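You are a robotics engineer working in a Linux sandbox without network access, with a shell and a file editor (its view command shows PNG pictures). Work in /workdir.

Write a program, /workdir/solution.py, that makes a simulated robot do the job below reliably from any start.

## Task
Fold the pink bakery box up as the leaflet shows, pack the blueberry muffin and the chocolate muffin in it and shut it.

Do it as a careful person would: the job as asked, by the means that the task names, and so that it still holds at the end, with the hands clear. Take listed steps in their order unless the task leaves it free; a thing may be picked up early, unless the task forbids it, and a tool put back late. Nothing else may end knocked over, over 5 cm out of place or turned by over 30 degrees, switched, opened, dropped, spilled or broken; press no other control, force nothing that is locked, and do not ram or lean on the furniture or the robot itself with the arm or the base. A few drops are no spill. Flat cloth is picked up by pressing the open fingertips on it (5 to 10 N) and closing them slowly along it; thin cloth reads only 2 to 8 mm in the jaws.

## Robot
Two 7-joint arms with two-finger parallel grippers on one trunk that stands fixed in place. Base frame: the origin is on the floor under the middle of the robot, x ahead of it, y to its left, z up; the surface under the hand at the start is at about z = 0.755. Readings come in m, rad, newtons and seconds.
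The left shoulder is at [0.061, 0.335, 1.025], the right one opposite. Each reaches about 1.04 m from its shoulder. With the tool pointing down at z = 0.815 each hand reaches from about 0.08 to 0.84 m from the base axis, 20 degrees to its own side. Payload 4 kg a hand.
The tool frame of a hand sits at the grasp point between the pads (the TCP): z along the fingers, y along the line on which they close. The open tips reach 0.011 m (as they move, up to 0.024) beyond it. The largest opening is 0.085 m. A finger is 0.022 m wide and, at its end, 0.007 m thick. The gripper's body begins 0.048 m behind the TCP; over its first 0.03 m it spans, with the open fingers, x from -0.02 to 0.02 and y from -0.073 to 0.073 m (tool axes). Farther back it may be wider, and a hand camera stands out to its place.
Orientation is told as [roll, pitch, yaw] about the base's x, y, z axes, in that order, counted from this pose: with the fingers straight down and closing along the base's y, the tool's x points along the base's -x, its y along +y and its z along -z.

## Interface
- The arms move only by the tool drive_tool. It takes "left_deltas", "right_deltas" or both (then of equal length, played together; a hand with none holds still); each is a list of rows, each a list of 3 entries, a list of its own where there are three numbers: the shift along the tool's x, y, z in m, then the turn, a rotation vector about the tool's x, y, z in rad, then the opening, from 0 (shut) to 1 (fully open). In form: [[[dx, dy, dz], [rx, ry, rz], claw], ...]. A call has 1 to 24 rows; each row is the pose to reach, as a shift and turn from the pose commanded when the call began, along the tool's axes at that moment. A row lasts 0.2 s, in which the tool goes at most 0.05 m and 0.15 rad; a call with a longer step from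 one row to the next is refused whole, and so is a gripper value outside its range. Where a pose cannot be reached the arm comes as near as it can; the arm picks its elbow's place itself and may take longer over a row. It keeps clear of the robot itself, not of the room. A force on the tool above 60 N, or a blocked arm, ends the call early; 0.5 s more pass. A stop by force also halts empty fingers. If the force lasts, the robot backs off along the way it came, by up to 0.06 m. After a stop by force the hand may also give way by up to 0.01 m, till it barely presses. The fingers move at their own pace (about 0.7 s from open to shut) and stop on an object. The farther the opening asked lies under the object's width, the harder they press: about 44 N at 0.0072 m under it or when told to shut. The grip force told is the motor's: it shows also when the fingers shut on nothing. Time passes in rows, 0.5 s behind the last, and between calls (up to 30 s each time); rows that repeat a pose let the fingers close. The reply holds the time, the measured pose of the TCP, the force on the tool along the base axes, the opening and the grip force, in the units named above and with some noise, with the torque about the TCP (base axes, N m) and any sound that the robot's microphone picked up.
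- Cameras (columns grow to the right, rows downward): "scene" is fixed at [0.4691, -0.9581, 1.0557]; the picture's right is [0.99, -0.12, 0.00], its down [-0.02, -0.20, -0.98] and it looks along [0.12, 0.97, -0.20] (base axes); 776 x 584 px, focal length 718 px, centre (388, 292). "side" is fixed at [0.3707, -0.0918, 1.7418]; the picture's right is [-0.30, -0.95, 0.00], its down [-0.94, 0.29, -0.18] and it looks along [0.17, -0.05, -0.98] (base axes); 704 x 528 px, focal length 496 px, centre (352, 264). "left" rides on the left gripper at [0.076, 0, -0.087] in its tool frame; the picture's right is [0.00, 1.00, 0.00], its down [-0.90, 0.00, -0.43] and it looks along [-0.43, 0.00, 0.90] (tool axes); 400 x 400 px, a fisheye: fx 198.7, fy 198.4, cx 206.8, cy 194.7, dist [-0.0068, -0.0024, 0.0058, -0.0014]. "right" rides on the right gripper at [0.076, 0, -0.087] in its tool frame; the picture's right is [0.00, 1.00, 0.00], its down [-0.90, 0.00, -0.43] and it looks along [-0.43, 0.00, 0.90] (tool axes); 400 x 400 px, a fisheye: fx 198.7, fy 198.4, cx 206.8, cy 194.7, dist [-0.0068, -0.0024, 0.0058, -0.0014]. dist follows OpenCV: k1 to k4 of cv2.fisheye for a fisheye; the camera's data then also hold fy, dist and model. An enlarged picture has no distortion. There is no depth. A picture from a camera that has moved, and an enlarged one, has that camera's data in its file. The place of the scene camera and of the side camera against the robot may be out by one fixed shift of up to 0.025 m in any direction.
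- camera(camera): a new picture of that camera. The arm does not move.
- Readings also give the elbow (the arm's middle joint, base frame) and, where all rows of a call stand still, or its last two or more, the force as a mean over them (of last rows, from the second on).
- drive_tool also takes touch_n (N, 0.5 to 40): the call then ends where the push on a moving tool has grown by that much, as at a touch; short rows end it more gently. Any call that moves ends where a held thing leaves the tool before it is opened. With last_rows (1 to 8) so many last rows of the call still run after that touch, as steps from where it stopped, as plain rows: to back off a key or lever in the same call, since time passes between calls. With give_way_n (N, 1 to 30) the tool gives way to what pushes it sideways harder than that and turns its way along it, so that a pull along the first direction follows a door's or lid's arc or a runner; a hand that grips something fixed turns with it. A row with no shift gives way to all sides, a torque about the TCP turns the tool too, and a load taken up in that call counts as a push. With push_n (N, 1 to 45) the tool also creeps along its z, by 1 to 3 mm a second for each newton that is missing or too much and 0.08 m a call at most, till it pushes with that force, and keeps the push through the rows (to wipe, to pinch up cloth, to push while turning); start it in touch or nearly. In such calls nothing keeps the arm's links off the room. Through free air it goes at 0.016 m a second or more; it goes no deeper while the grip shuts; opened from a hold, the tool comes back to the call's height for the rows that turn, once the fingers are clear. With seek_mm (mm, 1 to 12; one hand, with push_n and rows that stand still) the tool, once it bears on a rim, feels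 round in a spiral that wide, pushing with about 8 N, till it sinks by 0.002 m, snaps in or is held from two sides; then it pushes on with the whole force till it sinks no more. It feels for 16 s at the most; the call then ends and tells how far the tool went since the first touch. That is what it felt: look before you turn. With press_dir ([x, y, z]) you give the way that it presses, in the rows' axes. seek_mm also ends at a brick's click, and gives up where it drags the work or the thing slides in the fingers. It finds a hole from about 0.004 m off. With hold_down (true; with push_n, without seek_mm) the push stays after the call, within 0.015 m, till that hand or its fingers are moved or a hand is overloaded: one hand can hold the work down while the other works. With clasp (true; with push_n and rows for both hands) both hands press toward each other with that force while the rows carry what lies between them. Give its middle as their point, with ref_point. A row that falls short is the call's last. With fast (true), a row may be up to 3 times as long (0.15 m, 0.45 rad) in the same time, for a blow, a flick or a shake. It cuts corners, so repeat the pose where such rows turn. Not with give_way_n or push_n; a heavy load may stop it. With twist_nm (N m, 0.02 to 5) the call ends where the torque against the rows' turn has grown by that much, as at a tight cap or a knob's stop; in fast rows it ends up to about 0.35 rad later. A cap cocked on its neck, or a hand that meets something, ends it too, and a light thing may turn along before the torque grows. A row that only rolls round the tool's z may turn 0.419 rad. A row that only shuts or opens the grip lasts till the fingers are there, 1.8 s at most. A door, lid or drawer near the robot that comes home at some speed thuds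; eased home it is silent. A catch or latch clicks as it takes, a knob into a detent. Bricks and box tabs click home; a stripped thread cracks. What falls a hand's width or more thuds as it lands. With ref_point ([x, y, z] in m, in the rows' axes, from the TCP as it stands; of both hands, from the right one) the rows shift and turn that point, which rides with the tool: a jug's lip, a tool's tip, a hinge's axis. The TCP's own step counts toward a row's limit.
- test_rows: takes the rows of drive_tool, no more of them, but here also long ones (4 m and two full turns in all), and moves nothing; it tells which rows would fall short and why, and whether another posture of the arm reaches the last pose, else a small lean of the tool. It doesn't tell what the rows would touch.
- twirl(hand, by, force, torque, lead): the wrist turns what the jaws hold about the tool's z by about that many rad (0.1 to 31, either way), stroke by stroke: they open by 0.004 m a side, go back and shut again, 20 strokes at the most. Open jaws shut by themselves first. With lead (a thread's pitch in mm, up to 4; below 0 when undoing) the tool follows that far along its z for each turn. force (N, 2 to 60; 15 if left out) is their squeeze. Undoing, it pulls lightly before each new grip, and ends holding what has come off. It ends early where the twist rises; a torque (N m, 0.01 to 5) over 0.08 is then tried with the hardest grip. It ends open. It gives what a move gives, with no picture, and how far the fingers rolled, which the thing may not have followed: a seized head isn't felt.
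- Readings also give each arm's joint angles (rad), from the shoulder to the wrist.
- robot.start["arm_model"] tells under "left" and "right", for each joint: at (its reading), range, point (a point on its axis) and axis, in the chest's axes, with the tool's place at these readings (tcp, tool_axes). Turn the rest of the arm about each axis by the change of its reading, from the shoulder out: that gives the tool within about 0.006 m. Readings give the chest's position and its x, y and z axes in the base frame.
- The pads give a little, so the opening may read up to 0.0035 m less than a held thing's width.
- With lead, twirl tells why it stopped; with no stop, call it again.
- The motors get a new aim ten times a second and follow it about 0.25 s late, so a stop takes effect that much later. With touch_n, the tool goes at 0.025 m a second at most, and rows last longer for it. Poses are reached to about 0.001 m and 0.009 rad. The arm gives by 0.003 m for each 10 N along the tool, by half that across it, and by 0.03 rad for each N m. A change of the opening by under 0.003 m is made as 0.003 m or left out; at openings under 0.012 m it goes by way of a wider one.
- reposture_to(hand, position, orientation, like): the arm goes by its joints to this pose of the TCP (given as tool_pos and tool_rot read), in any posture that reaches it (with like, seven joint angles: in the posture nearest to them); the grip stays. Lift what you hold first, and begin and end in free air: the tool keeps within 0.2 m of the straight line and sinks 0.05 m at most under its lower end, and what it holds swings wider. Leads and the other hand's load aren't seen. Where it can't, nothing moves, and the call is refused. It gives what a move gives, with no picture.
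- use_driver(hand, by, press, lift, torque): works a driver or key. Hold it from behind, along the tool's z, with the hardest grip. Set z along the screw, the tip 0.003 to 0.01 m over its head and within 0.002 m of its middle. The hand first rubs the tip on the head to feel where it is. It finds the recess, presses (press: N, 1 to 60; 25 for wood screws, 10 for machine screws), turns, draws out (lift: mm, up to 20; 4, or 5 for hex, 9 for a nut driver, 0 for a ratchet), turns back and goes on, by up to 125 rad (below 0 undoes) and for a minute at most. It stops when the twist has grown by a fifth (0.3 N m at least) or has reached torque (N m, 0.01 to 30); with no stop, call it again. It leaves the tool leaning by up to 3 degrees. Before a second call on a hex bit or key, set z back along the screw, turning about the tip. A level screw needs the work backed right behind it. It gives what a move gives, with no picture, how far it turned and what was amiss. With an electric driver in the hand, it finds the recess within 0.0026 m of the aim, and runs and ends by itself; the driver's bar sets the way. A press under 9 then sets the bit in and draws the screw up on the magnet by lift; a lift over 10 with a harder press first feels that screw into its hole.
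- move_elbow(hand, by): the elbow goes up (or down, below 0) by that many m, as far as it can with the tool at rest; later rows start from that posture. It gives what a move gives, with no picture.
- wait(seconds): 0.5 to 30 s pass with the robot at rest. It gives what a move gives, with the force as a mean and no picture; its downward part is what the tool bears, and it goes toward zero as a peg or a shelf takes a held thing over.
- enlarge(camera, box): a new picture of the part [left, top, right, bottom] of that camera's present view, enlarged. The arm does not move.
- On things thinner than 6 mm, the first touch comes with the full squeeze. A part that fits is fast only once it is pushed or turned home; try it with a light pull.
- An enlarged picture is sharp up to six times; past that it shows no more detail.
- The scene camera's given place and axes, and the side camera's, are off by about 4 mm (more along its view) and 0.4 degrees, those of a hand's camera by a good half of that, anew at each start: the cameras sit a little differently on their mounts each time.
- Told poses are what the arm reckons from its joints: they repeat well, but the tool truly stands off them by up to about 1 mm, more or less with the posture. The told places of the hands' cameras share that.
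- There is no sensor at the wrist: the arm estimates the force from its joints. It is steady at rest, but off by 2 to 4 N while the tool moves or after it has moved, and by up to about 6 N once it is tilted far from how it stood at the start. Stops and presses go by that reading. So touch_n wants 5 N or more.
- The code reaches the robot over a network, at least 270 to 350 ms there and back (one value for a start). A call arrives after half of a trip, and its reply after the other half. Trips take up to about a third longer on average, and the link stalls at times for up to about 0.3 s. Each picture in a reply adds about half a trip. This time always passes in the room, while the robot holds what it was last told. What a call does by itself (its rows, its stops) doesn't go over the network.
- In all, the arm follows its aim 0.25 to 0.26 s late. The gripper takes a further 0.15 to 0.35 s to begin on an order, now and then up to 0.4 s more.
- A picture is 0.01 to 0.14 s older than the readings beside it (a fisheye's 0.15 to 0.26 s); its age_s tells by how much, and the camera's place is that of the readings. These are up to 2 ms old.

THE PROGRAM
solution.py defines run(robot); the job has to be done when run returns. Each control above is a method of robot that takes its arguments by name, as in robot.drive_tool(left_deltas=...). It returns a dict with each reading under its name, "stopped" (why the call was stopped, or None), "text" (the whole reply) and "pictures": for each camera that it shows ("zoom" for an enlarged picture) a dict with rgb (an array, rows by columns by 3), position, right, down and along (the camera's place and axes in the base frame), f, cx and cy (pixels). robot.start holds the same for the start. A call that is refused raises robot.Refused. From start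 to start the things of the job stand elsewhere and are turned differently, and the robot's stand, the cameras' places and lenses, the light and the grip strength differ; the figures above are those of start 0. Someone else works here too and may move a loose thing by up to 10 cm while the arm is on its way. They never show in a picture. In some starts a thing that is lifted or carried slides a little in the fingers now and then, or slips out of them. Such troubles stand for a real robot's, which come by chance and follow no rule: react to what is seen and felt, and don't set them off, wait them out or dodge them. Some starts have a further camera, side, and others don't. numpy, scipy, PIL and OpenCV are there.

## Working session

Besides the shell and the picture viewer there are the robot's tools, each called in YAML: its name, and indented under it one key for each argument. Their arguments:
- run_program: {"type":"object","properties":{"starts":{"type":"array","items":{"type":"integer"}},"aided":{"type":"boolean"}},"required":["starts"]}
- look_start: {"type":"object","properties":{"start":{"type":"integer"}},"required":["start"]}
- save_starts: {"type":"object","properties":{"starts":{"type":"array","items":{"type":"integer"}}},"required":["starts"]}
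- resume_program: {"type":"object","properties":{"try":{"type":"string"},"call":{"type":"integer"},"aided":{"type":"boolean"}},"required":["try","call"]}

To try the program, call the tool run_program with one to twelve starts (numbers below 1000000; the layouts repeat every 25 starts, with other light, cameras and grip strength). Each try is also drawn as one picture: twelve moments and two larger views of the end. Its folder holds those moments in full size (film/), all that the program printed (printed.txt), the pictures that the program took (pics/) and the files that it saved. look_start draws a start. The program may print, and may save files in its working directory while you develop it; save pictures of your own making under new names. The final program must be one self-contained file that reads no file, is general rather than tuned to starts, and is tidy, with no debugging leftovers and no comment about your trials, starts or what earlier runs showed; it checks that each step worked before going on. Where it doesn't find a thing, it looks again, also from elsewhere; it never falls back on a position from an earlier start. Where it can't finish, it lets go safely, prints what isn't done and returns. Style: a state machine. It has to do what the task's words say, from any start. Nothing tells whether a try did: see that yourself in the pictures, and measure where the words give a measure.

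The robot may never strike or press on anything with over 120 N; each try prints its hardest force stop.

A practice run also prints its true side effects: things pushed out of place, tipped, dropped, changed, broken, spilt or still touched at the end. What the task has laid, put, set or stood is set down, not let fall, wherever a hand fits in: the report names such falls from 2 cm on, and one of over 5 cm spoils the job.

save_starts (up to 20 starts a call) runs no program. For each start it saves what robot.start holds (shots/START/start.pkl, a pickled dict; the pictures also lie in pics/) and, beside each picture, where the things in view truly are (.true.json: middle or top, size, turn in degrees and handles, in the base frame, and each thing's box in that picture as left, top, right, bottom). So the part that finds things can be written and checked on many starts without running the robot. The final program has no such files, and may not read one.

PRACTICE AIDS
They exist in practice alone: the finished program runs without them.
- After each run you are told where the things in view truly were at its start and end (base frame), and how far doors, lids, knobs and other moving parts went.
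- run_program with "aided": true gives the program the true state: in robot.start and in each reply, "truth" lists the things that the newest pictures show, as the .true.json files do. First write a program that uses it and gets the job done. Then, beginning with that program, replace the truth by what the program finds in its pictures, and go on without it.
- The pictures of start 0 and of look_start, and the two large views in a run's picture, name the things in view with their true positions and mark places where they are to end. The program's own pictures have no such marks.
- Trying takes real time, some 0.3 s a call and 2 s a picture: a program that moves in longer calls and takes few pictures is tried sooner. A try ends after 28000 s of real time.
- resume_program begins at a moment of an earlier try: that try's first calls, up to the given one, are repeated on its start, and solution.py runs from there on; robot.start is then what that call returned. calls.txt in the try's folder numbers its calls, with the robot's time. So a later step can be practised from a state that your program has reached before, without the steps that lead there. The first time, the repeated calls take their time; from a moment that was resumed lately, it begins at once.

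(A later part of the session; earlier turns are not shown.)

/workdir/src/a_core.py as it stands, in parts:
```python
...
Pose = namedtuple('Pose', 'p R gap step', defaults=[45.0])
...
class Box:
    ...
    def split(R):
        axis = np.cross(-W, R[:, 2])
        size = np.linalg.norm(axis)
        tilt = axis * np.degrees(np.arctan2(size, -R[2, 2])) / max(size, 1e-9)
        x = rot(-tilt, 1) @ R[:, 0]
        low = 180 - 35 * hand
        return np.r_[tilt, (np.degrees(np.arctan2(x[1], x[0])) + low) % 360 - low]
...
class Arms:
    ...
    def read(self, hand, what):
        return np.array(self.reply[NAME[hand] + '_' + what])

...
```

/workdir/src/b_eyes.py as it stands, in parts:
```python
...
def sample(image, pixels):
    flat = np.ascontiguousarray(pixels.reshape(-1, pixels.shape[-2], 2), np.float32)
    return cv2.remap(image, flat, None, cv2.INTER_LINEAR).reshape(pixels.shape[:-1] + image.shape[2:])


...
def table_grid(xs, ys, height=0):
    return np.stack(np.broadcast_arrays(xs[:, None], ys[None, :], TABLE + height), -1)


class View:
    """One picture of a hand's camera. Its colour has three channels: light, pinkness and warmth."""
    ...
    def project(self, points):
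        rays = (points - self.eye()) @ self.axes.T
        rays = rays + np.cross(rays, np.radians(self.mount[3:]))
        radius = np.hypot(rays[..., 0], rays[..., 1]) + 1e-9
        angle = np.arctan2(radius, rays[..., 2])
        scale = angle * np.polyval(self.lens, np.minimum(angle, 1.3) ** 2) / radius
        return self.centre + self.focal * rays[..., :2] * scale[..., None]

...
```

run_program:
  starts: [3,5,6,8]
  aided: true

```text
start 3: the program ran to its end; ended at 633 s after 235 calls; force stops 0; side effects: none; picture: runs/058_start3/film.png
truly, at the start (base frame, m): pink bakery box middle [0.556, -0.213, 0.756], turned -96.0 degrees; blueberry muffin middle [0.543, 0.16, 0.787], turned 55.0 degrees; pink bakery box inside top [0.56, -0.213, 0.757], turned -96.0 degrees; chocolate muffin middle [0.625, 0.102, 0.787], turned 95.0 degrees; pink bakery box front wall middle [0.483, -0.205, 0.756], turned to 0.0 degrees (shut 90.0, open 0.0); pink bakery box right front ear middle [0.475, -0.297, 0.756], turned to -0.0 degrees (shut 90.0, open 0.0); muffin board middle [0.584, 0.131, 0.761], turned -125.0 degrees; pink bakery box right outer wall middle [0.545, -0.319, 0.756], turned to -0.0 degrees (shut 90.0, open 0.0); pink bakery box right wall top middle [0.542, -0.352, 0.756], turned to -0.0 degrees (shut 90.0, open 0.0); pink bakery box left front ear middle [0.494, -0.113, 0.756], turned to -0.0 degrees (shut 90.0, open 0.0); pink bakery box right inner wall middle [0.538, -0.384, 0.756], turned to -0.0 degrees (shut 90.0, open 0.0); pink bakery box right back ear middle [0.619, -0.312, 0.756], turned to 0.0 degrees (shut 90.0, open 0.0); pink bakery box back wall middle [0.631, -0.22, 0.756], turned to -0.0 degrees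 (shut 90.0, open 0.0); pink bakery box left outer wall middle [0.568, -0.106, 0.756], turned to -0.0 degrees (shut 90.0, open 0.0); pink bakery box left back ear middle [0.638, -0.129, 0.756], turned to 0.0 degrees (shut 90.0, open 0.0); pink bakery box left wall top middle [0.571, -0.073, 0.756], turned to -0.0 degrees (shut 90.0, open 0.0)
truly, at the end (base frame, m): pink bakery box middle [0.465, -0.225, 0.756], turned -90.0 degrees; blueberry muffin middle [0.48, -0.195, 0.777], turned -15.0 degrees; pink bakery box inside top [0.469, -0.225, 0.757], turned -90.0 degrees; chocolate muffin middle [0.479, -0.254, 0.777], turned 20.0 degrees; pink bakery box left wall top middle [0.466, -0.151, 0.818], turned to 88.0 degrees (shut 90.0, open 0.0); pink bakery box right wall top middle [0.465, -0.299, 0.818], turned to 88.2 degrees (shut 90.0, open 0.0); pink bakery box left outer wall middle [0.466, -0.149, 0.787], turned to 89.6 degrees (shut 90.0, open 0.0); pink bakery box right outer wall middle [0.465, -0.301, 0.787], turned to 89.6 degrees (shut 90.0, open 0.0); pink bakery box right front ear middle [0.44, -0.298, 0.785], turned to 89.4 degrees (shut 90.0, open 0.0); pink bakery box left front ear middle [0.44, -0.151, 0.785], turned to 89.4 degrees (shut 90.0, open 0.0); pink bakery box left inner wall middle [0.466, -0.154, 0.788], turned to 91.3 degrees (shut 90.0, open 0.0); pink bakery box right inner wall middle [0.465, -0.296, 0.788], turned to 91.1 degrees (shut 90.0, open 0.0); pink bakery box left lid wing middle [0.467, -0.159, 0.793], turned to 95.5 degrees (shut 90.0, open 0.0); pink bakery box right lid wing middle [0.466, -0.289, 0.793], turned to 97.6 degrees (shut 90.0, open 0.0); pink bakery box left back ear middle [0.49, -0.151, 0.785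], turned to 89.4 degrees (shut 90.0, open 0.0); pink bakery box right back ear middle [0.489, -0.298, 0.785], turned to 89.4 degrees (shut 90.0, open 0.0)
truly, parts that move: pink bakery box front wall turns from 90 (shut) to 0 (open) degrees: 0 at the start, 0 to 150.3 on the way, 89.2 at the end; pink bakery box right front ear turns from 90 (shut) to 0 (open) degrees: -0 at the start, -27.7 to 155 on the way, 89.4 at the end; pink bakery box right outer wall turns from 90 (shut) to 0 (open) degrees: -0 at the start, -0 to 90.4 on the way, 89.6 at the end; pink bakery box right wall top turns from 90 (shut) to 0 (open) degrees: -0 at the start, -0 to 88.3 on the way, 88.2 at the end; pink bakery box left front ear turns from 90 (shut) to 0 (open) degrees: -0 at the start, -27.7 to 154.3 on the way, 89.4 at the end; pink bakery box right inner wall turns from 90 (shut) to 0 (open) degrees: -0 at the start, -0 to 107.4 on the way, 91.1 at the end; pink bakery box right back ear turns from 90 (shut) to 0 (open) degrees: 0 at the start, -19.1 to 151.5 on the way, 89.4 at the end; pink bakery box back wall turns from 90 (shut) to 0 (open) degrees: -0 at the start, -0 to 146.3 on the way, 91.2 at the end
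done

start 5: the program ran to its end; ended at 521 s after 186 calls; force stops 0; side effects: none; picture: runs/058_start5/film.png
truly, at the start (base frame, m): pink bakery box middle [0.549, -0.154, 0.756], turned -65.0 degrees; blueberry muffin middle [0.592, 0.144, 0.787], turned 159.0 degrees; pink bakery box inside top [0.552, -0.153, 0.757], turned -65.0 degrees; chocolate muffin middle [0.627, 0.238, 0.787], turned -161.0 degrees; pink bakery box front wall middle [0.482, -0.186, 0.756], turned to 0.0 degrees (shut 90.0, open 0.0); pink bakery box right front ear middle [0.522, -0.269, 0.756], turned to -0.0 degrees (shut 90.0, open 0.0); pink bakery box right outer wall middle [0.594, -0.251, 0.756], turned to -0.0 degrees (shut 90.0, open 0.0); muffin board middle [0.61, 0.191, 0.761], turned -21.0 degrees; pink bakery box right wall top middle [0.608, -0.281, 0.756], turned to -0.0 degrees (shut 90.0, open 0.0); pink bakery box left front ear middle [0.444, -0.102, 0.756], turned to -0.0 degrees (shut 90.0, open 0.0); pink bakery box back wall middle [0.616, -0.123, 0.756], turned to -0.0 degrees (shut 90.0, open 0.0); pink bakery box right inner wall middle [0.622, -0.311, 0.756], turned to -0.0 degrees (shut 90.0, open 0.0); pink bakery box right back ear middle [0.653, -0.207, 0.756], turned to 0.0 degrees (shut 90.0, open 0.0); pink bakery box left outer wall middle [0.503, -0.058, 0.756], turned to -0.0 degrees (shut 90.0, open 0.0); pink bakery box left wall top middle [0.489, -0.027, 0.756], turned to -0.0 degrees (shut 90.0, open 0.0); pink bakery box left back ear middle [0.575, -0.04, 0.756], turned to 0.0 degrees (shut 90.0, open 0.0)
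truly, at the end (base frame, m): pink bakery box middle [0.479, -0.19, 0.756], turned -90.0 degrees; blueberry muffin middle [0.494, -0.218, 0.777], turned 89.0 degrees; pink bakery box inside top [0.483, -0.19, 0.757], turned -90.0 degrees; chocolate muffin middle [0.494, -0.16, 0.777], turned 120.0 degrees; pink bakery box right wall top middle [0.48, -0.263, 0.818], turned to 88.7 degrees (shut 90.0, open 0.0); pink bakery box left wall top middle [0.479, -0.116, 0.818], turned to 87.8 degrees (shut 90.0, open 0.0); pink bakery box right outer wall middle [0.48, -0.266, 0.787], turned to 89.6 degrees (shut 90.0, open 0.0); pink bakery box left outer wall middle [0.479, -0.114, 0.787], turned to 89.6 degrees (shut 90.0, open 0.0); pink bakery box left front ear middle [0.454, -0.116, 0.785], turned to 89.3 degrees (shut 90.0, open 0.0); pink bakery box right inner wall middle [0.48, -0.26, 0.788], turned to 90.6 degrees (shut 90.0, open 0.0); pink bakery box left inner wall middle [0.479, -0.119, 0.788], turned to 91.6 degrees (shut 90.0, open 0.0); pink bakery box left lid wing middle [0.48, -0.123, 0.793], turned to 93.6 degrees (shut 90.0, open 0.0); pink bakery box right lid wing middle [0.481, -0.254, 0.793], turned to 97.3 degrees (shut 90.0, open 0.0); pink bakery box left back ear middle [0.503, -0.116, 0.785], turned to 89.4 degrees (shut 90.0, open 0.0); pink bakery box right back ear middle [0.504, -0.263, 0.785], turned to 89.4 degrees (shut 90.0, open 0.0); pink bakery box lid middle [0.479, -0.19, 0.816], turned to 91.5 degrees (shut 90.0, open 0.0)
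truly, parts that move: pink bakery box front wall turns from 90 (shut) to 0 (open) degrees: 0 at the start, 0 to 149.6 on the way, 89.2 at the end; pink bakery box right front ear turns from 90 (shut) to 0 (open) degrees: -0 at the start, -27.7 to 155.1 on the way, 89.3 at the end; pink bakery box right outer wall turns from 90 (shut) to 0 (open) degrees: -0 at the start, -0 to 90.4 on the way, 89.6 at the end; pink bakery box right wall top turns from 90 (shut) to 0 (open) degrees: -0 at the start, -0 to 88.8 on the way, 88.7 at the end; pink bakery box left front ear turns from 90 (shut) to 0 (open) degrees: -0 at the start, -27.7 to 151.9 on the way, 89.3 at the end; pink bakery box back wall turns from 90 (shut) to 0 (open) degrees: -0 at the start, -0 to 145.5 on the way, 91.2 at the end; pink bakery box right inner wall turns from 90 (shut) to 0 (open) degrees: -0 at the start, -0 to 105.9 on the way, 90.6 at the end; pink bakery box right back ear turns from 90 (shut) to 0 (open) degrees: 0 at the start, -16.5 to 152.1 on the way, 89.4 at the end
done

start 6: the program ran to its end; ended at 520 s after 188 calls; force stops 0; side effects: none; picture: runs/058_start6/film.png
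truly, at the start (base frame, m): pink bakery box middle [0.509, -0.11, 0.756], turned -111.0 degrees; blueberry muffin middle [0.686, 0.186, 0.787], turned -102.0 degrees; pink bakery box inside top [0.513, -0.111, 0.757], turned -111.0 degrees; chocolate muffin middle [0.588, 0.206, 0.787], turned -62.0 degrees; pink bakery box front wall middle [0.44, -0.083, 0.756], turned to 0.0 degrees (shut 90.0, open 0.0); pink bakery box right front ear middle [0.408, -0.169, 0.756], turned to -0.0 degrees (shut 90.0, open 0.0); pink bakery box right outer wall middle [0.471, -0.209, 0.756], turned to -0.0 degrees (shut 90.0, open 0.0); pink bakery box right wall top middle [0.458, -0.24, 0.756], turned to -0.0 degrees (shut 90.0, open 0.0); pink bakery box left front ear middle [0.475, 0.003, 0.756], turned to -0.0 degrees (shut 90.0, open 0.0); pink bakery box back wall middle [0.579, -0.137, 0.756], turned to -0.0 degrees (shut 90.0, open 0.0); pink bakery box right back ear middle [0.544, -0.222, 0.756], turned to 0.0 degrees (shut 90.0, open 0.0); pink bakery box right inner wall middle [0.447, -0.271, 0.756], turned to -0.0 degrees (shut 90.0, open 0.0); pink bakery box left outer wall middle [0.548, -0.01, 0.756], turned to -0.0 degrees (shut 90.0, open 0.0); muffin board middle [0.637, 0.196, 0.761], turned 78.0 degrees; pink bakery box left back ear middle [0.61, -0.05, 0.756], turned to 0.0 degrees (shut 90.0, open 0.0); pink bakery box left wall top middle [0.56, 0.021, 0.756], turned to -0.0 degrees (shut 90.0, open 0.0)
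truly, at the end (base frame, m): pink bakery box middle [0.474, -0.188, 0.756], turned -90.0 degrees; blueberry muffin middle [0.49, -0.159, 0.777], turned -178.0 degrees; chocolate muffin middle [0.489, -0.216, 0.777], turned -137.0 degrees; pink bakery box left wall top middle [0.474, -0.115, 0.818], turned to 87.3 degrees (shut 90.0, open 0.0); pink bakery box right wall top middle [0.474, -0.262, 0.818], turned to 87.9 degrees (shut 90.0, open 0.0); pink bakery box left outer wall middle [0.474, -0.112, 0.787], turned to 89.6 degrees (shut 90.0, open 0.0); pink bakery box left front ear middle [0.449, -0.115, 0.785], turned to 89.3 degrees (shut 90.0, open 0.0); pink bakery box right outer wall middle [0.474, -0.264, 0.787], turned to 89.6 degrees (shut 90.0, open 0.0); pink bakery box left inner wall middle [0.474, -0.117, 0.788], turned to 92.0 degrees (shut 90.0, open 0.0); pink bakery box left lid wing middle [0.475, -0.122, 0.793], turned to 92.7 degrees (shut 90.0, open 0.0); pink bakery box right front ear middle [0.449, -0.262, 0.785], turned to 89.3 degrees (shut 90.0, open 0.0); pink bakery box right inner wall middle [0.474, -0.259, 0.788], turned to 91.4 degrees (shut 90.0, open 0.0); pink bakery box right lid wing middle [0.475, -0.253, 0.793], turned to 96.3 degrees (shut 90.0, open 0.0); pink bakery box left back ear middle [0.498, -0.115, 0.785], turned to 89.4 degrees (shut 90.0, open 0.0); pink bakery box right back ear middle [0.498, -0.262, 0.785], turned to 89.4 degrees (shut 90.0, open 0.0); pink bakery box lid middle [0.474, -0.188, 0.816], turned to 91.5 degrees (shut 90.0, open 0.0)
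truly, parts that move: pink bakery box front wall turns from 90 (shut) to 0 (open) degrees: 0 at the start, 0 to 150.4 on the way, 89.2 at the end; pink bakery box right front ear turns from 90 (shut) to 0 (open) degrees: -0 at the start, -27.7 to 152.3 on the way, 89.3 at the end; pink bakery box right outer wall turns from 90 (shut) to 0 (open) degrees: -0 at the start, -0 to 90.4 on the way, 89.6 at the end; pink bakery box right wall top turns from 90 (shut) to 0 (open) degrees: -0 at the start, -0 to 87.9 on the way, 87.9 at the end; pink bakery box left front ear turns from 90 (shut) to 0 (open) degrees: -0 at the start, -27.7 to 154.3 on the way, 89.3 at the end; pink bakery box back wall turns from 90 (shut) to 0 (open) degrees: -0 at the start, -0 to 145.9 on the way, 90.7 at the end; pink bakery box right back ear turns from 90 (shut) to 0 (open) degrees: 0 at the start, -18 to 153.7 on the way, 89.4 at the end; pink bakery box right inner wall turns from 90 (shut) to 0 (open) degrees: -0 at the start, -0 to 106.4 on the way, 91.4 at the end
done

start 8: the program ran to its end; ended at 541 s after 192 calls; force stops 0; side effects: none; picture: runs/058_start8/film.png
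truly, at the start (base frame, m): pink bakery box middle [0.499, -0.185, 0.756], turned -68.0 degrees; blueberry muffin middle [0.564, 0.231, 0.787], turned 43.0 degrees; pink bakery box inside top [0.503, -0.184, 0.757], turned -68.0 degrees; chocolate muffin middle [0.633, 0.158, 0.787], turned 83.0 degrees; pink bakery box left inner wall middle [0.435, -0.025, 0.756], turned to -0.0 degrees (shut 90.0, open 0.0); muffin board middle [0.599, 0.194, 0.761], turned -137.0 degrees; pink bakery box front wall middle [0.43, -0.213, 0.756], turned to 0.0 degrees (shut 90.0, open 0.0); pink bakery box left front ear middle [0.397, -0.127, 0.756], turned to -0.0 degrees (shut 90.0, open 0.0); pink bakery box left wall top middle [0.447, -0.055, 0.756], turned to -0.0 degrees (shut 90.0, open 0.0); pink bakery box left outer wall middle [0.459, -0.086, 0.756], turned to -0.0 degrees (shut 90.0, open 0.0); pink bakery box right front ear middle [0.466, -0.298, 0.756], turned to -0.0 degrees (shut 90.0, open 0.0); pink bakery box back wall middle [0.568, -0.157, 0.756], turned to -0.0 degrees (shut 90.0, open 0.0); pink bakery box left back ear middle [0.532, -0.073, 0.756], turned to 0.0 degrees (shut 90.0, open 0.0); pink bakery box right outer wall middle [0.539, -0.284, 0.756], turned to -0.0 degrees (shut 90.0, open 0.0); pink bakery box left lid wing middle [0.602, -0.046, 0.756], turned to 0.0 degrees (shut 90.0, open 0.0); pink bakery box right back ear middle [0.601, -0.244, 0.756], turned to 0.0 degrees (shut 90.0, open 0.0)
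truly, at the end (base frame, m): pink bakery box middle [0.425, -0.189, 0.756], turned -86.0 degrees; blueberry muffin middle [0.438, -0.16, 0.777], turned -30.0 degrees; pink bakery box inside top [0.429, -0.189, 0.757], turned -86.0 degrees; chocolate muffin middle [0.442, -0.218, 0.777], turned 15.0 degrees; pink bakery box left wall top middle [0.42, -0.115, 0.818], turned to 86.9 degrees (shut 90.0, open 0.0); pink bakery box right wall top middle [0.43, -0.262, 0.818], turned to 88.1 degrees (shut 90.0, open 0.0); pink bakery box left outer wall middle [0.42, -0.113, 0.787], turned to 89.6 degrees (shut 90.0, open 0.0); pink bakery box left inner wall middle [0.42, -0.118, 0.788], turned to 92.4 degrees (shut 90.0, open 0.0); pink bakery box left front ear middle [0.395, -0.117, 0.785], turned to 89.3 degrees (shut 90.0, open 0.0); pink bakery box left lid wing middle [0.422, -0.124, 0.793], turned to 95.3 degrees (shut 90.0, open 0.0); pink bakery box right front ear middle [0.405, -0.264, 0.785], turned to 89.3 degrees (shut 90.0, open 0.0); pink bakery box right outer wall middle [0.43, -0.265, 0.787], turned to 89.6 degrees (shut 90.0, open 0.0); pink bakery box left back ear middle [0.444, -0.114, 0.785], turned to 89.4 degrees (shut 90.0, open 0.0); pink bakery box right inner wall middle [0.43, -0.26, 0.788], turned to 91.3 degrees (shut 90.0, open 0.0); pink bakery box right lid wing middle [0.43, -0.254, 0.793], turned to 96.0 degrees (shut 90.0, open 0.0); pink bakery box right back ear middle [0.454, -0.261, 0.785], turned to 89.4 degrees (shut 90.0, open 0.0)
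truly, parts that move: pink bakery box left inner wall turns from 90 (shut) to 0 (open) degrees: -0 at the start, -0 to 106.1 on the way, 92.4 at the end; pink bakery box front wall turns from 90 (shut) to 0 (open) degrees: 0 at the start, 0 to 151.3 on the way, 89.2 at the end; pink bakery box left front ear turns from 90 (shut) to 0 (open) degrees: -0 at the start, -31.5 to 152 on the way, 89.3 at the end; pink bakery box left wall top turns from 90 (shut) to 0 (open) degrees: -0 at the start, -0 to 88.2 on the way, 86.9 at the end; pink bakery box left outer wall turns from 90 (shut) to 0 (open) degrees: -0 at the start, -0 to 90.4 on the way, 89.6 at the end; pink bakery box right front ear turns from 90 (shut) to 0 (open) degrees: -0 at the start, -31.5 to 154.1 on the way, 89.3 at the end; pink bakery box back wall turns from 90 (shut) to 0 (open) degrees: -0 at the start, -0 to 145.9 on the way, 91.2 at the end; pink bakery box left back ear turns from 90 (shut) to 0 (open) degrees: 0 at the start, -17.8 to 155.5 on the way, 89.4 at the end
done
```

```bash
cd /workdir && for s in 3 5 6 8; do echo == $s; cat runs/058_start$s/log.txt; done
```

```text
== 3
     8 blue [546.7 160.  755. ] <- 0.47 [547.7 159. ] 0.75 [546.7 161. ] 0.44 [546.7 161. ] 0.71 [546.7 160. ]
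     8 choc [627.7 103.  767. ] <- 0.87 [628.7 102. ] 0.85 [627.7 103. ] 0.91 [631.7 103. ] 0.87 [630.7 100. ]
[11] t=19 survey [ 556.2 -212.1  -96. ] [1.1 6.7] ag=0.99  (0s)
        err [-0.9  0.2  0. ] 
[16] t=30 place [ 466.5 -226.8  -92. ] [-0.3 12.2] ag=0.99  (0s)
        err [-1.2 -0.5  0. ] 
[21] t=41 place [ 457.4 -227.3  -90.3] [0.2 3.1] ag=0.99  (0s)
        err [-0.7  0.4 -0.3] 
[29] t=66 lift_lid [ 458.3 -226.9  -90.6] [-0.3  0.9] ag=0.99 flo=31 bac=-0 (1s)
        err [-1.   0.5  0.4] 
   reposture 38 left [-0.372, 1.073, -1.307, 1.939, 0.864, 0.415, 0.394]
[40] t=108 fold_back [ 458.7 -226.2  -89.9] [-0.7  0.3] ag=0.97 flo=1 bac=86 tuc=-2 lbe=-7 rbe=-8 (2s)
        err [-0.8 -0.3  0.1] 
[48] t=136 fold_front [ 462.1 -224.9  -92.3] [-1.3  3.4] ag=0.97 fro=88 tuc=2 lfe=-14 rfe=-13 (2s)
        err [-1.1  0.  -0.3] 
[59] t=178 fold_ears -1 [ 462.5 -225.   -92.3] [0.  0.5] ag=0.98 fro=80 bac=79 lfe=92 lbe=93 (1s)
        err [-0.1  0.5 -0.3] 
[70] t=220 fold_ears 1 [ 462.7 -225.1  -92.3] [0.2 0.2] ag=0.99 tuc=-1 rfe=96 rbe=92 (1s)
        err [-0.9 -0.3 -0.3] rfe=96/91
[77] t=239 lean_back [ 461.1 -225.1  -92.4] [ 0.1 -1.6] ag=1.00 fro=89 bac=64 tuc=1 (1s)
        err [-0.9  0.1 -0.4] rfe=96/91
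[94] t=294 fold_side 1 [ 459.8 -225.3  -92.7] [ 0.2 -1.3] ag=1.00 fro=90 bac=67 rfe=89 rbe=89 ro=89 rt=89 ri=89 (2s)
        err [-0.7 -0.2  0.3] rt=89/74 ri=89/102
[103] t=320 latch 1 [ 458.7 -225.2  -92.8] [-0.  -1.1] ag=1.00 fro=90 ro=89 rt=89 ri=89 (2s)
        err [-0.8 -0.4  0.2] rt=89/74 ri=89/103
  TXT 106 ['heard: click']
[112] t=346 latch 1 [ 457.  -225.   -92.9] [-0.  -1.7] ag=1.00 fro=90 ro=89 rt=89 ri=89 (2s)
        err [ 0.  -0.   0.1] 
  TXT 123 ['heard: click']
[129] t=395 fold_side -1 [ 457.4 -224.2  -93. ] [-0.9  0.4] ag=0.99 fro=90 lfe=89 lbe=89 lo=89 lt=89 li=89 (2s)
        err [-0.8  0.4  0. ] 
     131 choc 0.89 [624.7 103.  767. ]
     133 choc [624.7 103.  767. ] <- 0.89 [624.7 103. ] 0.92 [624.7 103. ] 0.86 [621.7 100. ] 0.88 [621.7 104. ]
  TXT 135 ['stopped in row 6 (left hand): the held thing left the tool; the commanded pose is now the measured one']
  TXT 136 ['stopped in row 1 (left hand): the held thing left the tool; the commanded pose is now the measured one']
[145] t=429 pack chocolate muffin [ 460.4 -225.   -92.1] [0.7 3. ] ag=1.00  (0s)
        err [-1.   0.4 -0.1] 
     147 blue 0.00 [ 400.4 -285.   756.6]
     147 choc 0.18 [ 400.4 -205.   756.6]
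     152 choc [575.7  40.  755. ] <- 0.73 [575.7  42. ] 0.52 [575.7  47. ] 0.79 [576.7  40. ] 0.52 [575.7  40. ]
[155] t=446 seek [ 460.4 -224.8  -91.9] [-0.2  0. ] ag=1.00 tuc=1 (0s)
        err [-1.2  0.4  0.1] 
     157 choc 0.74 [575.7  39.  755. ]
     159 choc [576.7  39.  755. ] <- 0.67 [579.7  43. ] 0.62 [579.7  38. ] 0.74 [575.7  39. ] 0.66 [576.7  39. ]
[169] t=474 pack chocolate muffin [ 462.4 -224.9  -92. ] [0.1 1.9] ag=1.00  (0s)
        err [-1.1  0.3  0. ] 
     171 blue 0.00 [ 402.4 -284.9  756.6]
     171 choc 0.81 [ 475.4 -253.9  756.6]
[175] t=482 seek [ 462.2 -225.1  -91.9] [ 0.2 -0.1] ag=1.00  (0s)
        err [-0.9  0.2  0.1] 
     177 blue 0.60 [542.7 156.  755. ]
     179 blue [542.7 161.  767. ] <- 0.61 [543.7 161. ] 0.63 [542.7 161. ] 0.60 [542.7 156. ] 0.55 [541.7 161. ]
[189] t=508 pack blueberry muffin [ 462.4 -224.8  -92.1] [-0.3  0.2] ag=0.99  (0s)
        err [-1.2 -0.6 -0.1] 
     191 blue 0.69 [ 479.4 -196.8  756.6]
     191 choc 0.79 [ 475.4 -253.8  756.6]
[195] t=514 seek [ 462.5 -224.9  -92. ] [0.1 0.1] ag=0.99  (0s)
        err [-1.1 -0.5 -0. ] 
[213] t=568 fold_far_flaps [ 466.9 -225.   -92.1] [-0.   4.3] ag=0.99 bac=89 lid=2 tuc=67 lw=95 (3s)
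        err [ 0.  -0.1 -0.1] 
[223] t=600 fold_near_wing [ 466.1 -224.6  -92.2] [-0.4 -0.8] ag=1.00 lid=3 rw=98 (1s)
        err [-0.4  0.1 -0.2] 
  TXT 226 ['stopped in row 6 (left hand): the held thing left the tool; the commanded pose is now the measured one']
[235] t=632 shut [ 464.8 -224.   -90.3] [-0.6 -1.3] ag=0.96 fro=90 bac=89 lid=90 tuc=88 (2s)
        err [-1.  -0.2 -0.3] 
done
== 5
     8 blue [590.5 143.  767. ] <- 0.51 [590.5 143. ] 0.80 [590.5 143. ] 0.46 [591.5 146. ] 0.75 [591.5 141. ]
     8 choc [626.5 236.  767. ] <- 0.76 [626.5 236. ] 0.76 [626.5 236. ] 0.79 [629.5 242. ] 0.80 [628.5 238. ]
[11] t=19 survey [ 548.7 -154.7  -64.8] [0.6 1. ] ag=0.99  (0s)
        err [ 0.5 -0.6  0.2] 
[16] t=31 place [ 466.4 -190.5  -88.3] [0.5 5.5] ag=1.00  (0s)
        err [ 0.5  0.4 -0.3] 
[24] t=56 lift_lid [ 467.  -190.3  -88.3] [-0.2  0.6] ag=0.99 flo=31 bac=-0 (1s)
        err [ 0.1  1.2 -0.3] 
[34] t=95 fold_back [ 466.7 -189.2  -87.9] [-1.1 -0.2] ag=0.98 flo=0 bac=85 lbe=-6 rbe=-5 (2s)
        err [0.2 0.7 0.1] 
[42] t=124 fold_front [ 470.4 -187.8  -91. ] [-1.2  3.7] ag=0.98 fro=89 tuc=2 lfe=-14 rfe=-12 (2s)
        err [ 0.8  0.4 -0. ] 
[53] t=165 fold_ears -1 [ 472.3 -190.3  -90.7] [2.4 2. ] ag=0.97 fro=81 bac=81 tuc=1 lfe=88 lbe=89 (1s)
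        err [0.3 1.3 0.3] 
[64] t=206 fold_ears 1 [ 473.1 -190.8  -90.3] [0.5 0.8] ag=0.99 bac=78 rfe=96 rbe=91 (1s)
        err [ 0.8  1.1 -0.3] rfe=96/92
[71] t=226 lean_back [ 472.9 -190.9  -90.4] [ 0.  -0.2] ag=0.98 fro=88 bac=64 tuc=3 (1s)
        err [ 0.9  0.9 -0.4] rfe=96/92
  TXT 82 ['heard: click']
[88] t=278 fold_side 1 [ 473.  -190.5  -90.6] [-0.4  0.1] ag=0.99 fro=90 bac=66 tuc=5 rfe=89 rbe=89 ro=89 rt=89 ri=89 (2s)
        err [0.5 1.  0.4] 
  TXT 99 ['heard: click']
[105] t=328 fold_side -1 [ 473.1 -189.8  -90.9] [-0.7  0. ] ag=0.97 fro=90 lfe=89 lo=89 lt=89 li=89 (2s)
        err [-0.2  1.1  0.1] 
     107 blue 0.81 [592.5 146.  767. ]
     109 blue [593.5 145.  767. ] <- 0.81 [592.5 146. ] 0.63 [593.5 145. ] 0.74 [589.5 143. ] 0.55 [588.5 145. ]
[119] t=357 pack blueberry muffin [ 474.8 -189.8  -90.6] [-0.   1.7] ag=0.98  (0s)
        err [-0.2  1.8 -0.6] 
     121 blue 0.89 [ 490.8 -217.8  756.6]
     121 choc 0.13 [ 414.8 -199.8  756.6]
[125] t=363 seek [ 474.7 -189.8  -90.8] [ 0.  -0.1] ag=0.97  (0s)
        err [-0.2  1.7 -0.8] 
     127 choc 0.67 [627.5 239.  767. ]
     129 choc [628.5 239.  767. ] <- 0.67 [627.5 239. ] 0.79 [628.5 239. ] 0.70 [625.5 235. ] 0.80 [624.5 239. ]
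  TXT 131 ['stopped in row 6 (left hand): the held thing left the tool; the commanded pose is now the measured one']
[140] t=392 pack chocolate muffin [ 475.8 -189.5  -91.3] [-0.3  1.1] ag=0.98  (0s)
        err [ 0.5  1.8 -0.3] 
     142 blue 0.89 [ 490.8 -218.5  756.6]
     142 choc 0.60 [ 491.8 -160.5  756.6]
[146] t=399 seek [ 475.7 -189.5  -91.3] [-0.1 -0.1] ag=0.98  (0s)
        err [ 0.5  1.8 -0.3] 
[164] t=456 fold_far_flaps [ 479.3 -189.2  -91.2] [-0.3  3.6] ag=1.00 bac=90 lid=-0 tuc=66 lw=92 (2s)
        err [ 0.2  1.3 -0.2] 
[174] t=488 fold_near_wing [ 479.5 -189.2  -91.2] [-0.   0.2] ag=1.00 rw=96 (1s)
        err [ 0.2  1.5 -0.2] 
  TXT 177 ['stopped in row 6 (left hand): the held thing left the tool; the commanded pose is now the measured one']
[186] t=520 shut [ 480.3 -189.3  -89.4] [0.1 0.8] ag=0.98 fro=90 bac=89 lid=90 tuc=82 (2s)
        err [-0.7  1.3  0.6] 
done
== 6
     8 blue None <- 0.28 [698.2 146. ] 0.31 [684.2 190. ] 0.28 [705.2 147. ] 0.31 [687.2 191. ]
     8 choc [589.2 209.  767. ] <- 0.72 [590.2 208. ] 0.76 [589.2 209. ] 0.74 [591.2 214. ] 0.78 [590.2 210. ]
     10 blue [685.2 190.  767. ] <- 0.31 [684.2 190. ] 0.27 [685.2 190. ] 0.31 [687.2 191. ] 0.26 [721.2 207. ]
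[13] t=22 survey [ 509.8 -110.  -111. ] [-3.5  1.4] ag=0.97  (0s)
        err [-0.2  0.7  0. ] 
[18] t=35 place [ 461.8 -188.7  -89.3] [-1.3  2.9] ag=0.92  (0s)
        err [-0.3  0.8  0.7] 
[26] t=58 lift_lid [ 461.9 -188.9  -89.3] [0.2 0.1] ag=0.85 flo=31 bac=-0 (1s)
        err [-0.1  1.1  0.7] 
[36] t=93 fold_back [ 461.7 -188.8  -88.5] [-0.1 -0.1] ag=0.93 flo=0 bac=85 lbe=-6 rbe=-8 (2s)
        err [-0.2  0.7  0.5] 
[44] t=123 fold_front [ 465.4 -186.9  -90.9] [-1.8  3.7] ag=0.95 fro=89 lfe=-12 rfe=-14 (2s)
        err [-0.1  0.4  0.1] 
[55] t=166 fold_ears -1 [ 465.4 -187.1  -91. ] [0.3 0. ] ag=0.96 fro=82 bac=76 lid=-4 tuc=4 lfe=90 lbe=91 (1s)
        err [0.1 0.4 0. ] 
[66] t=206 fold_ears 1 [ 465.4 -187.   -91. ] [-0.2 -0. ] ag=0.98 bac=78 lid=-2 tuc=-1 rfe=95 rbe=92 (1s)
        err [-0.1  0.4 -0. ] rfe=95/90
[73] t=226 lean_back [ 465.5 -187.5  -91.1] [0.5 0.1] ag=0.95 fro=89 bac=64 lid=-4 tuc=3 (1s)
        err [ 0.4  0.5 -0.1] rfe=95/90
  TXT 84 ['heard: click']
[90] t=274 fold_side 1 [ 466.1 -187.4  -90.8] [-0.1  0.6] ag=0.97 fro=90 bac=66 rfe=89 rbe=89 ro=89 rt=89 ri=89 (2s)
        err [0.4 1.2 0.2] 
  TXT 101 ['heard: click']
[107] t=327 fold_side -1 [ 466.7 -186.3  -90.6] [-1.1  0.5] ag=0.97 fro=90 lbe=89 lo=89 lt=89 li=89 (2s)
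        err [-0.7  1.7  0.4] 
     109 choc 0.61 [590.2 207.  767. ]
     111 choc [589.2 207.  767. ] <- 0.61 [590.2 207. ] 0.70 [589.2 207. ] 0.65 [588.2 203. ] 0.69 [586.2 208. ]
[121] t=357 pack chocolate muffin [ 469.1 -186.7  -90.1] [0.4 2.4] ag=0.95  (0s)
        err [-0.3  1.1 -0.1] 
     123 blue 0.00 [ 409.1 -246.7  756.6]
     123 choc 0.69 [ 483.1 -215.7  756.6]
[127] t=365 seek [ 469.1 -186.9  -90. ] [ 0.2 -0. ] ag=0.96  (0s)
        err [-0.1  1.1 -0. ] 
     129 blue 0.41 [688.2 188.  767. ]
     131 blue [687.2 187.  767. ] <- 0.41 [688.2 188. ] 0.48 [687.2 187. ] 0.39 [684.2 186. ] 0.39 [682.2 189. ]
  TXT 133 ['stopped in row 6 (left hand): the held thing left the tool; the commanded pose is now the measured one']
[142] t=393 pack blueberry muffin [ 469.9 -186.5  -90.5] [-0.4  0.8] ag=0.95 tuc=3 (0s)
        err [-0.5  0.9  0.5] 
     144 blue 0.57 [ 484.9 -158.5  756.6]
     144 choc 0.69 [ 484.9 -215.5  756.6]
[148] t=401 seek [ 469.9 -186.6  -90.5] [0.1 0. ] ag=0.95 tuc=6 (0s)
        err [-0.4  0.9  0.5] 
[166] t=454 fold_far_flaps [ 474.7 -187.8  -90.7] [1.1 4.8] ag=0.98 bac=90 lid=-1 tuc=67 lw=92 (3s)
        err [-0.3  0.7  0.3] 
[176] t=488 fold_near_wing [ 474.5 -189.5  -90.6] [ 1.8 -0.2] ag=0.98 bac=89 rw=98 (1s)
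        err [0.5 1.5 0.4] 
  TXT 179 ['stopped in row 6 (left hand): the held thing left the tool; the commanded pose is now the measured one']
[188] t=519 shut [ 472.  -187.8  -89.9] [-1.7 -2.5] ag=0.93 fro=90 bac=87 lid=93 tuc=81 (2s)
        err [-0.2 -2.   0.1] 
done
== 8
     8 blue [564.3 230.  767. ] <- 0.36 [564.3 229. ] 0.46 [564.3 230. ] 0.33 [566.3 234. ] 0.42 [566.3 231. ]
     8 choc [632.3 158.  767. ] <- 0.63 [632.3 156. ] 0.58 [632.3 158. ] 0.61 [637.3 160. ] 0.56 [638.3 156. ]
[11] t=20 survey [ 499.6 -184.6  -68.1] [-0.2  1.6] ag=0.99  (0s)
        err [-0.2  0.7 -0.1] 
[16] t=32 place [ 421.  -189.2  -88.5] [-0.8  9.3] ag=0.98  (0s)
        err [ 0.2  1.  -0.5] 
[21] t=43 place [ 414.9 -189.8  -88.5] [-0.2  3.3] ag=0.98  (0s)
        err [-0.1  0.9 -0.5] 
   reposture 28 left [-0.459, 0.932, -1.258, 2.161, 0.887, 0.23, 0.297]
[30] t=75 lift_lid [ 415.6 -189.8  -88.6] [0.  0.7] ag=0.95 flo=32 bac=-0 (1s)
        err [-0.3  0.8  0.4] 
[40] t=114 fold_back [ 416.  -190.   -87.9] [0.1 0.4] ag=0.98 flo=1 fro=-2 bac=86 lid=-2 lbe=-6 rbe=-7 (2s)
        err [-0.   1.   0.1] 
   reposture 47 left [-0.449, 0.916, -1.241, 2.168, 0.885, 0.208, 0.279]
[49] t=152 fold_front [ 418.7 -188.4  -89.7] [-1.5  2.8] ag=0.97 fro=88 tuc=1 lfe=-15 rfe=-15 (2s)
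        err [0.4 1.7 0.3] 
[60] t=194 fold_ears -1 [ 418.5 -188.5  -89.7] [ 0.1 -0.3] ag=0.98 fro=81 bac=76 tuc=3 lfe=89 lbe=96 (1s)
        err [0.5 1.5 0.3] lbe=96/91
[71] t=234 fold_ears 1 [ 418.5 -188.5  -89.8] [0.1 0. ] ag=0.99 tuc=-1 rfe=94 rbe=90 (1s)
        err [0.5 1.5 0.2] lbe=96/91 rfe=94/90
[78] t=255 lean_back [ 419.  -188.9  -90.1] [0.4 0.5] ag=0.98 fro=89 bac=64 lid=-4 tuc=3 (1s)
        err [-0.1  1.  -0.1] lbe=96/91 rfe=94/90
  TXT 89 ['heard: click']
[95] t=303 fold_side 1 [ 419.2 -189.   -90. ] [0.1 0.3] ag=0.97 fro=90 bac=67 rfe=89 ro=89 rt=89 ri=89 (2s)
        err [ 0.   1.2 -0. ] lbe=96/91
  TXT 104 ['stopped in row 23 (left hand): the held thing left the tool; the commanded pose is now the measured one']
  TXT 107 ['heard: click']
[113] t=353 fold_side -1 [ 420.1 -189.1  -89.9] [0.1 0.9] ag=0.97 fro=90 lbe=89 lo=89 lt=89 li=89 (2s)
        err [0.1 1.1 0.1] 
     115 choc 0.58 [634.3 159.  767. ]
     117 choc [634.3 159.  767. ] <- 0.58 [634.3 159. ] 0.50 [634.3 159. ] 0.54 [631.3 155. ] 0.44 [631.3 160. ]
[127] t=381 pack chocolate muffin [ 421.5 -188.9  -89.9] [-0.1  1.4] ag=0.98  (0s)
        err [-0.1  0.5  0.1] 
     129 blue 0.00 [ 361.5 -248.9  756.6]
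     129 choc 0.65 [ 437.5 -216.9  756.6]
[133] t=388 seek [ 421.9 -189.2  -89.8] [0.2 0.4] ag=0.97  (0s)
        err [0.2 0.9 0.2] 
     135 blue 0.45 [565.3 232.  767. ]
     137 blue [565.3 231.  767. ] <- 0.45 [565.3 232. ] 0.53 [565.3 231. ] 0.43 [564.3 227. ] 0.46 [562.3 231. ]
[147] t=414 pack blueberry muffin [ 422.5 -188.9  -90.4] [-0.3  0.5] ag=0.98  (0s)
        err [-0.1  0.5 -0.4] 
     149 blue 0.28 [ 438.5 -160.9  756.6]
     149 choc 0.65 [ 437.5 -216.9  756.6]
[153] t=422 seek [ 422.5 -188.6  -90.3] [-0.3  0.1] ag=0.97  (0s)
        err [-0.4  0.5 -0.3] 
[171] t=476 fold_far_flaps [ 426.8 -189.9  -90. ] [1.3 4.3] ag=1.00 bac=90 lid=-1 tuc=68 lw=94 (2s)
        err [0.9 0.8 0. ] 
[181] t=508 fold_near_wing [ 426.3 -191.2  -89.8] [ 1.3 -0.6] ag=1.00 bac=88 rw=96 (1s)
        err [1.2 0.3 0.2] 
[192] t=540 shut [ 425.8 -189.   -86.3] [-2.2 -0.5] ag=0.99 fro=90 bac=89 lid=90 tuc=83 (2s)
        err [ 0.1  0.8 -0.3] 
done
```

View /workdir/runs/058_start3/film.png

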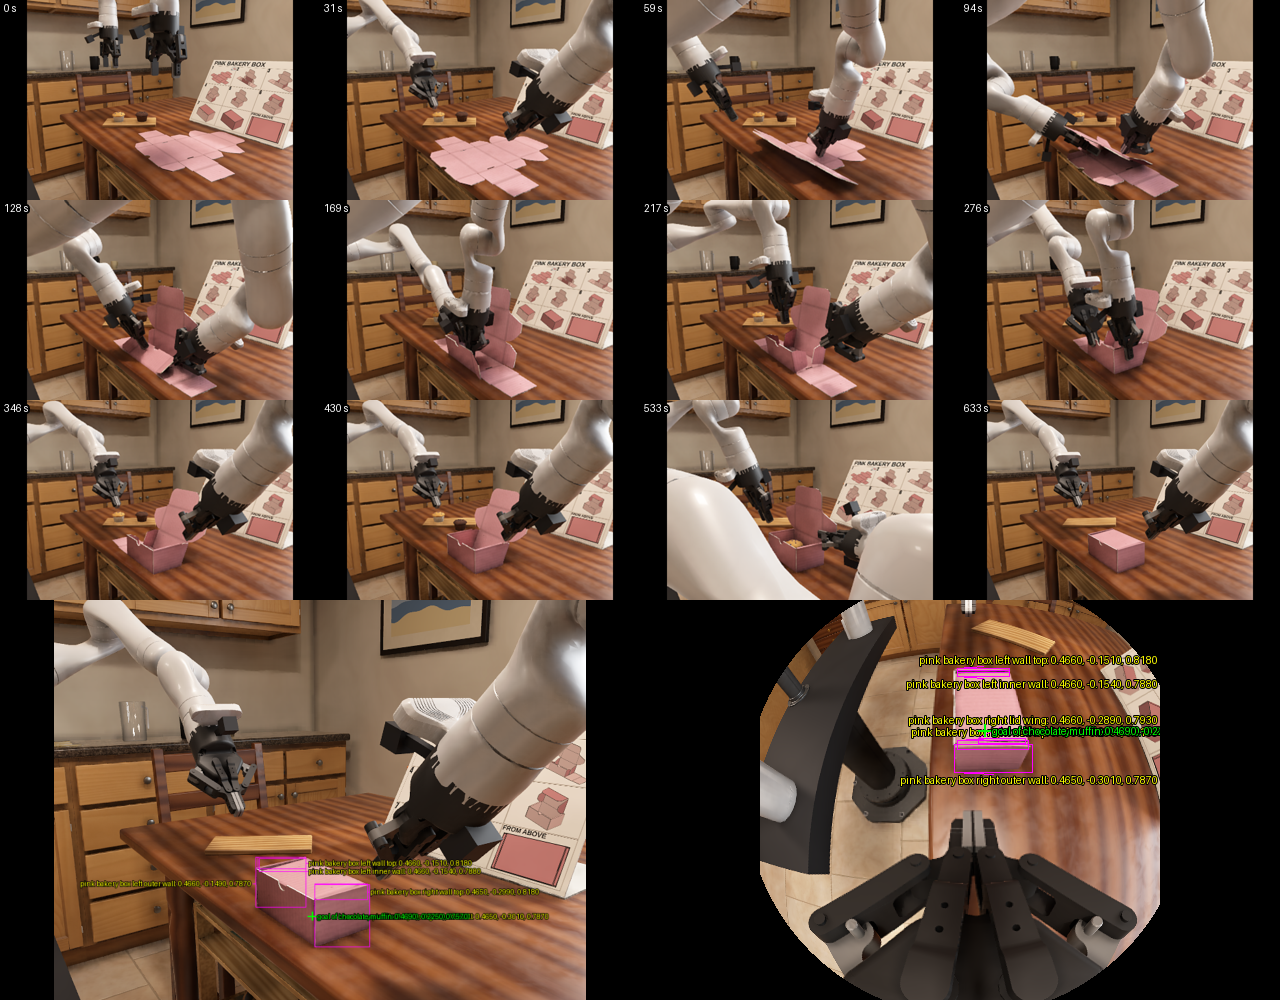

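```bash
cd /workdir && cat > dev/w0.py <<'EOF'
import pickle,json,glob,sys,time,os
for f in ('a_core','b_eyes'): exec(open(f'/workdir/src/{f}.py').read())
np.set_printoptions(precision=1,suppress=True,linewidth=200)
MUFFINS='blueberry muffin','chocolate muffin'
def load(run,n):
    d=pickle.load(open(f'/workdir/runs/{run}/view_{n:03d}.pkl','rb')); v=View(d['pic'],Pose(*d['pose']),d['mount']); v.d=d; v.rgb=d['pic']['rgb']; return v
def ortho(v,mid,span,h,k=3):
    st=np.arange(-span,span+.01,1/k); g=table_grid(mid[0]-st,mid[1]-st,h); return g, sample(v.rgb,v.project(g))[...,::-1]
def tile(ims,n,path='/workdir/pics/m.png'):
    ims=list(ims)
    while len(ims)%n: ims.append(ims[0]*0)
    cv2.imwrite(path,np.vstack([np.hstack(ims[i:i+n]) for i in range(0,len(ims),n)]))
if __name__=='__main__':
    ims=[]
    for a in sys.argv[1:]:
        r,n=a.split(':'); v=load(r,int(n)); ims.append(cv2.resize(v.rgb[...,::-1],None,fx=1.5,fy=1.5,interpolation=cv2.INTER_CUBIC))
    tile(ims,3)
EOF
python3 dev/w0.py 058_start6:6 058_start6:8 058_start6:131 058_start8:8 058_start8:149 058_start3:147; sed -n '/^13[3-9] /p;/^14[0-2] /p' runs/058_start3/joints.txt | sed 's/^\([0-9]*\) .* W/\1 W/'
```

```text
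134 W 0.0584 0.1 0.0 18.0
135 W 0.0488 4.7 0.0 17.5
136 W 0.0568 0.1 0.0 18.0
137 W 0.0472 5.0 0.0 18.5
139 W 0.0468 0.1 0.0 17.2
140 W 0.0468 0.1 0.0 18.1
141 W 0.0468 0.1 0.0 17.4
142 W 0.0556 0.2 0.0 17.8
```

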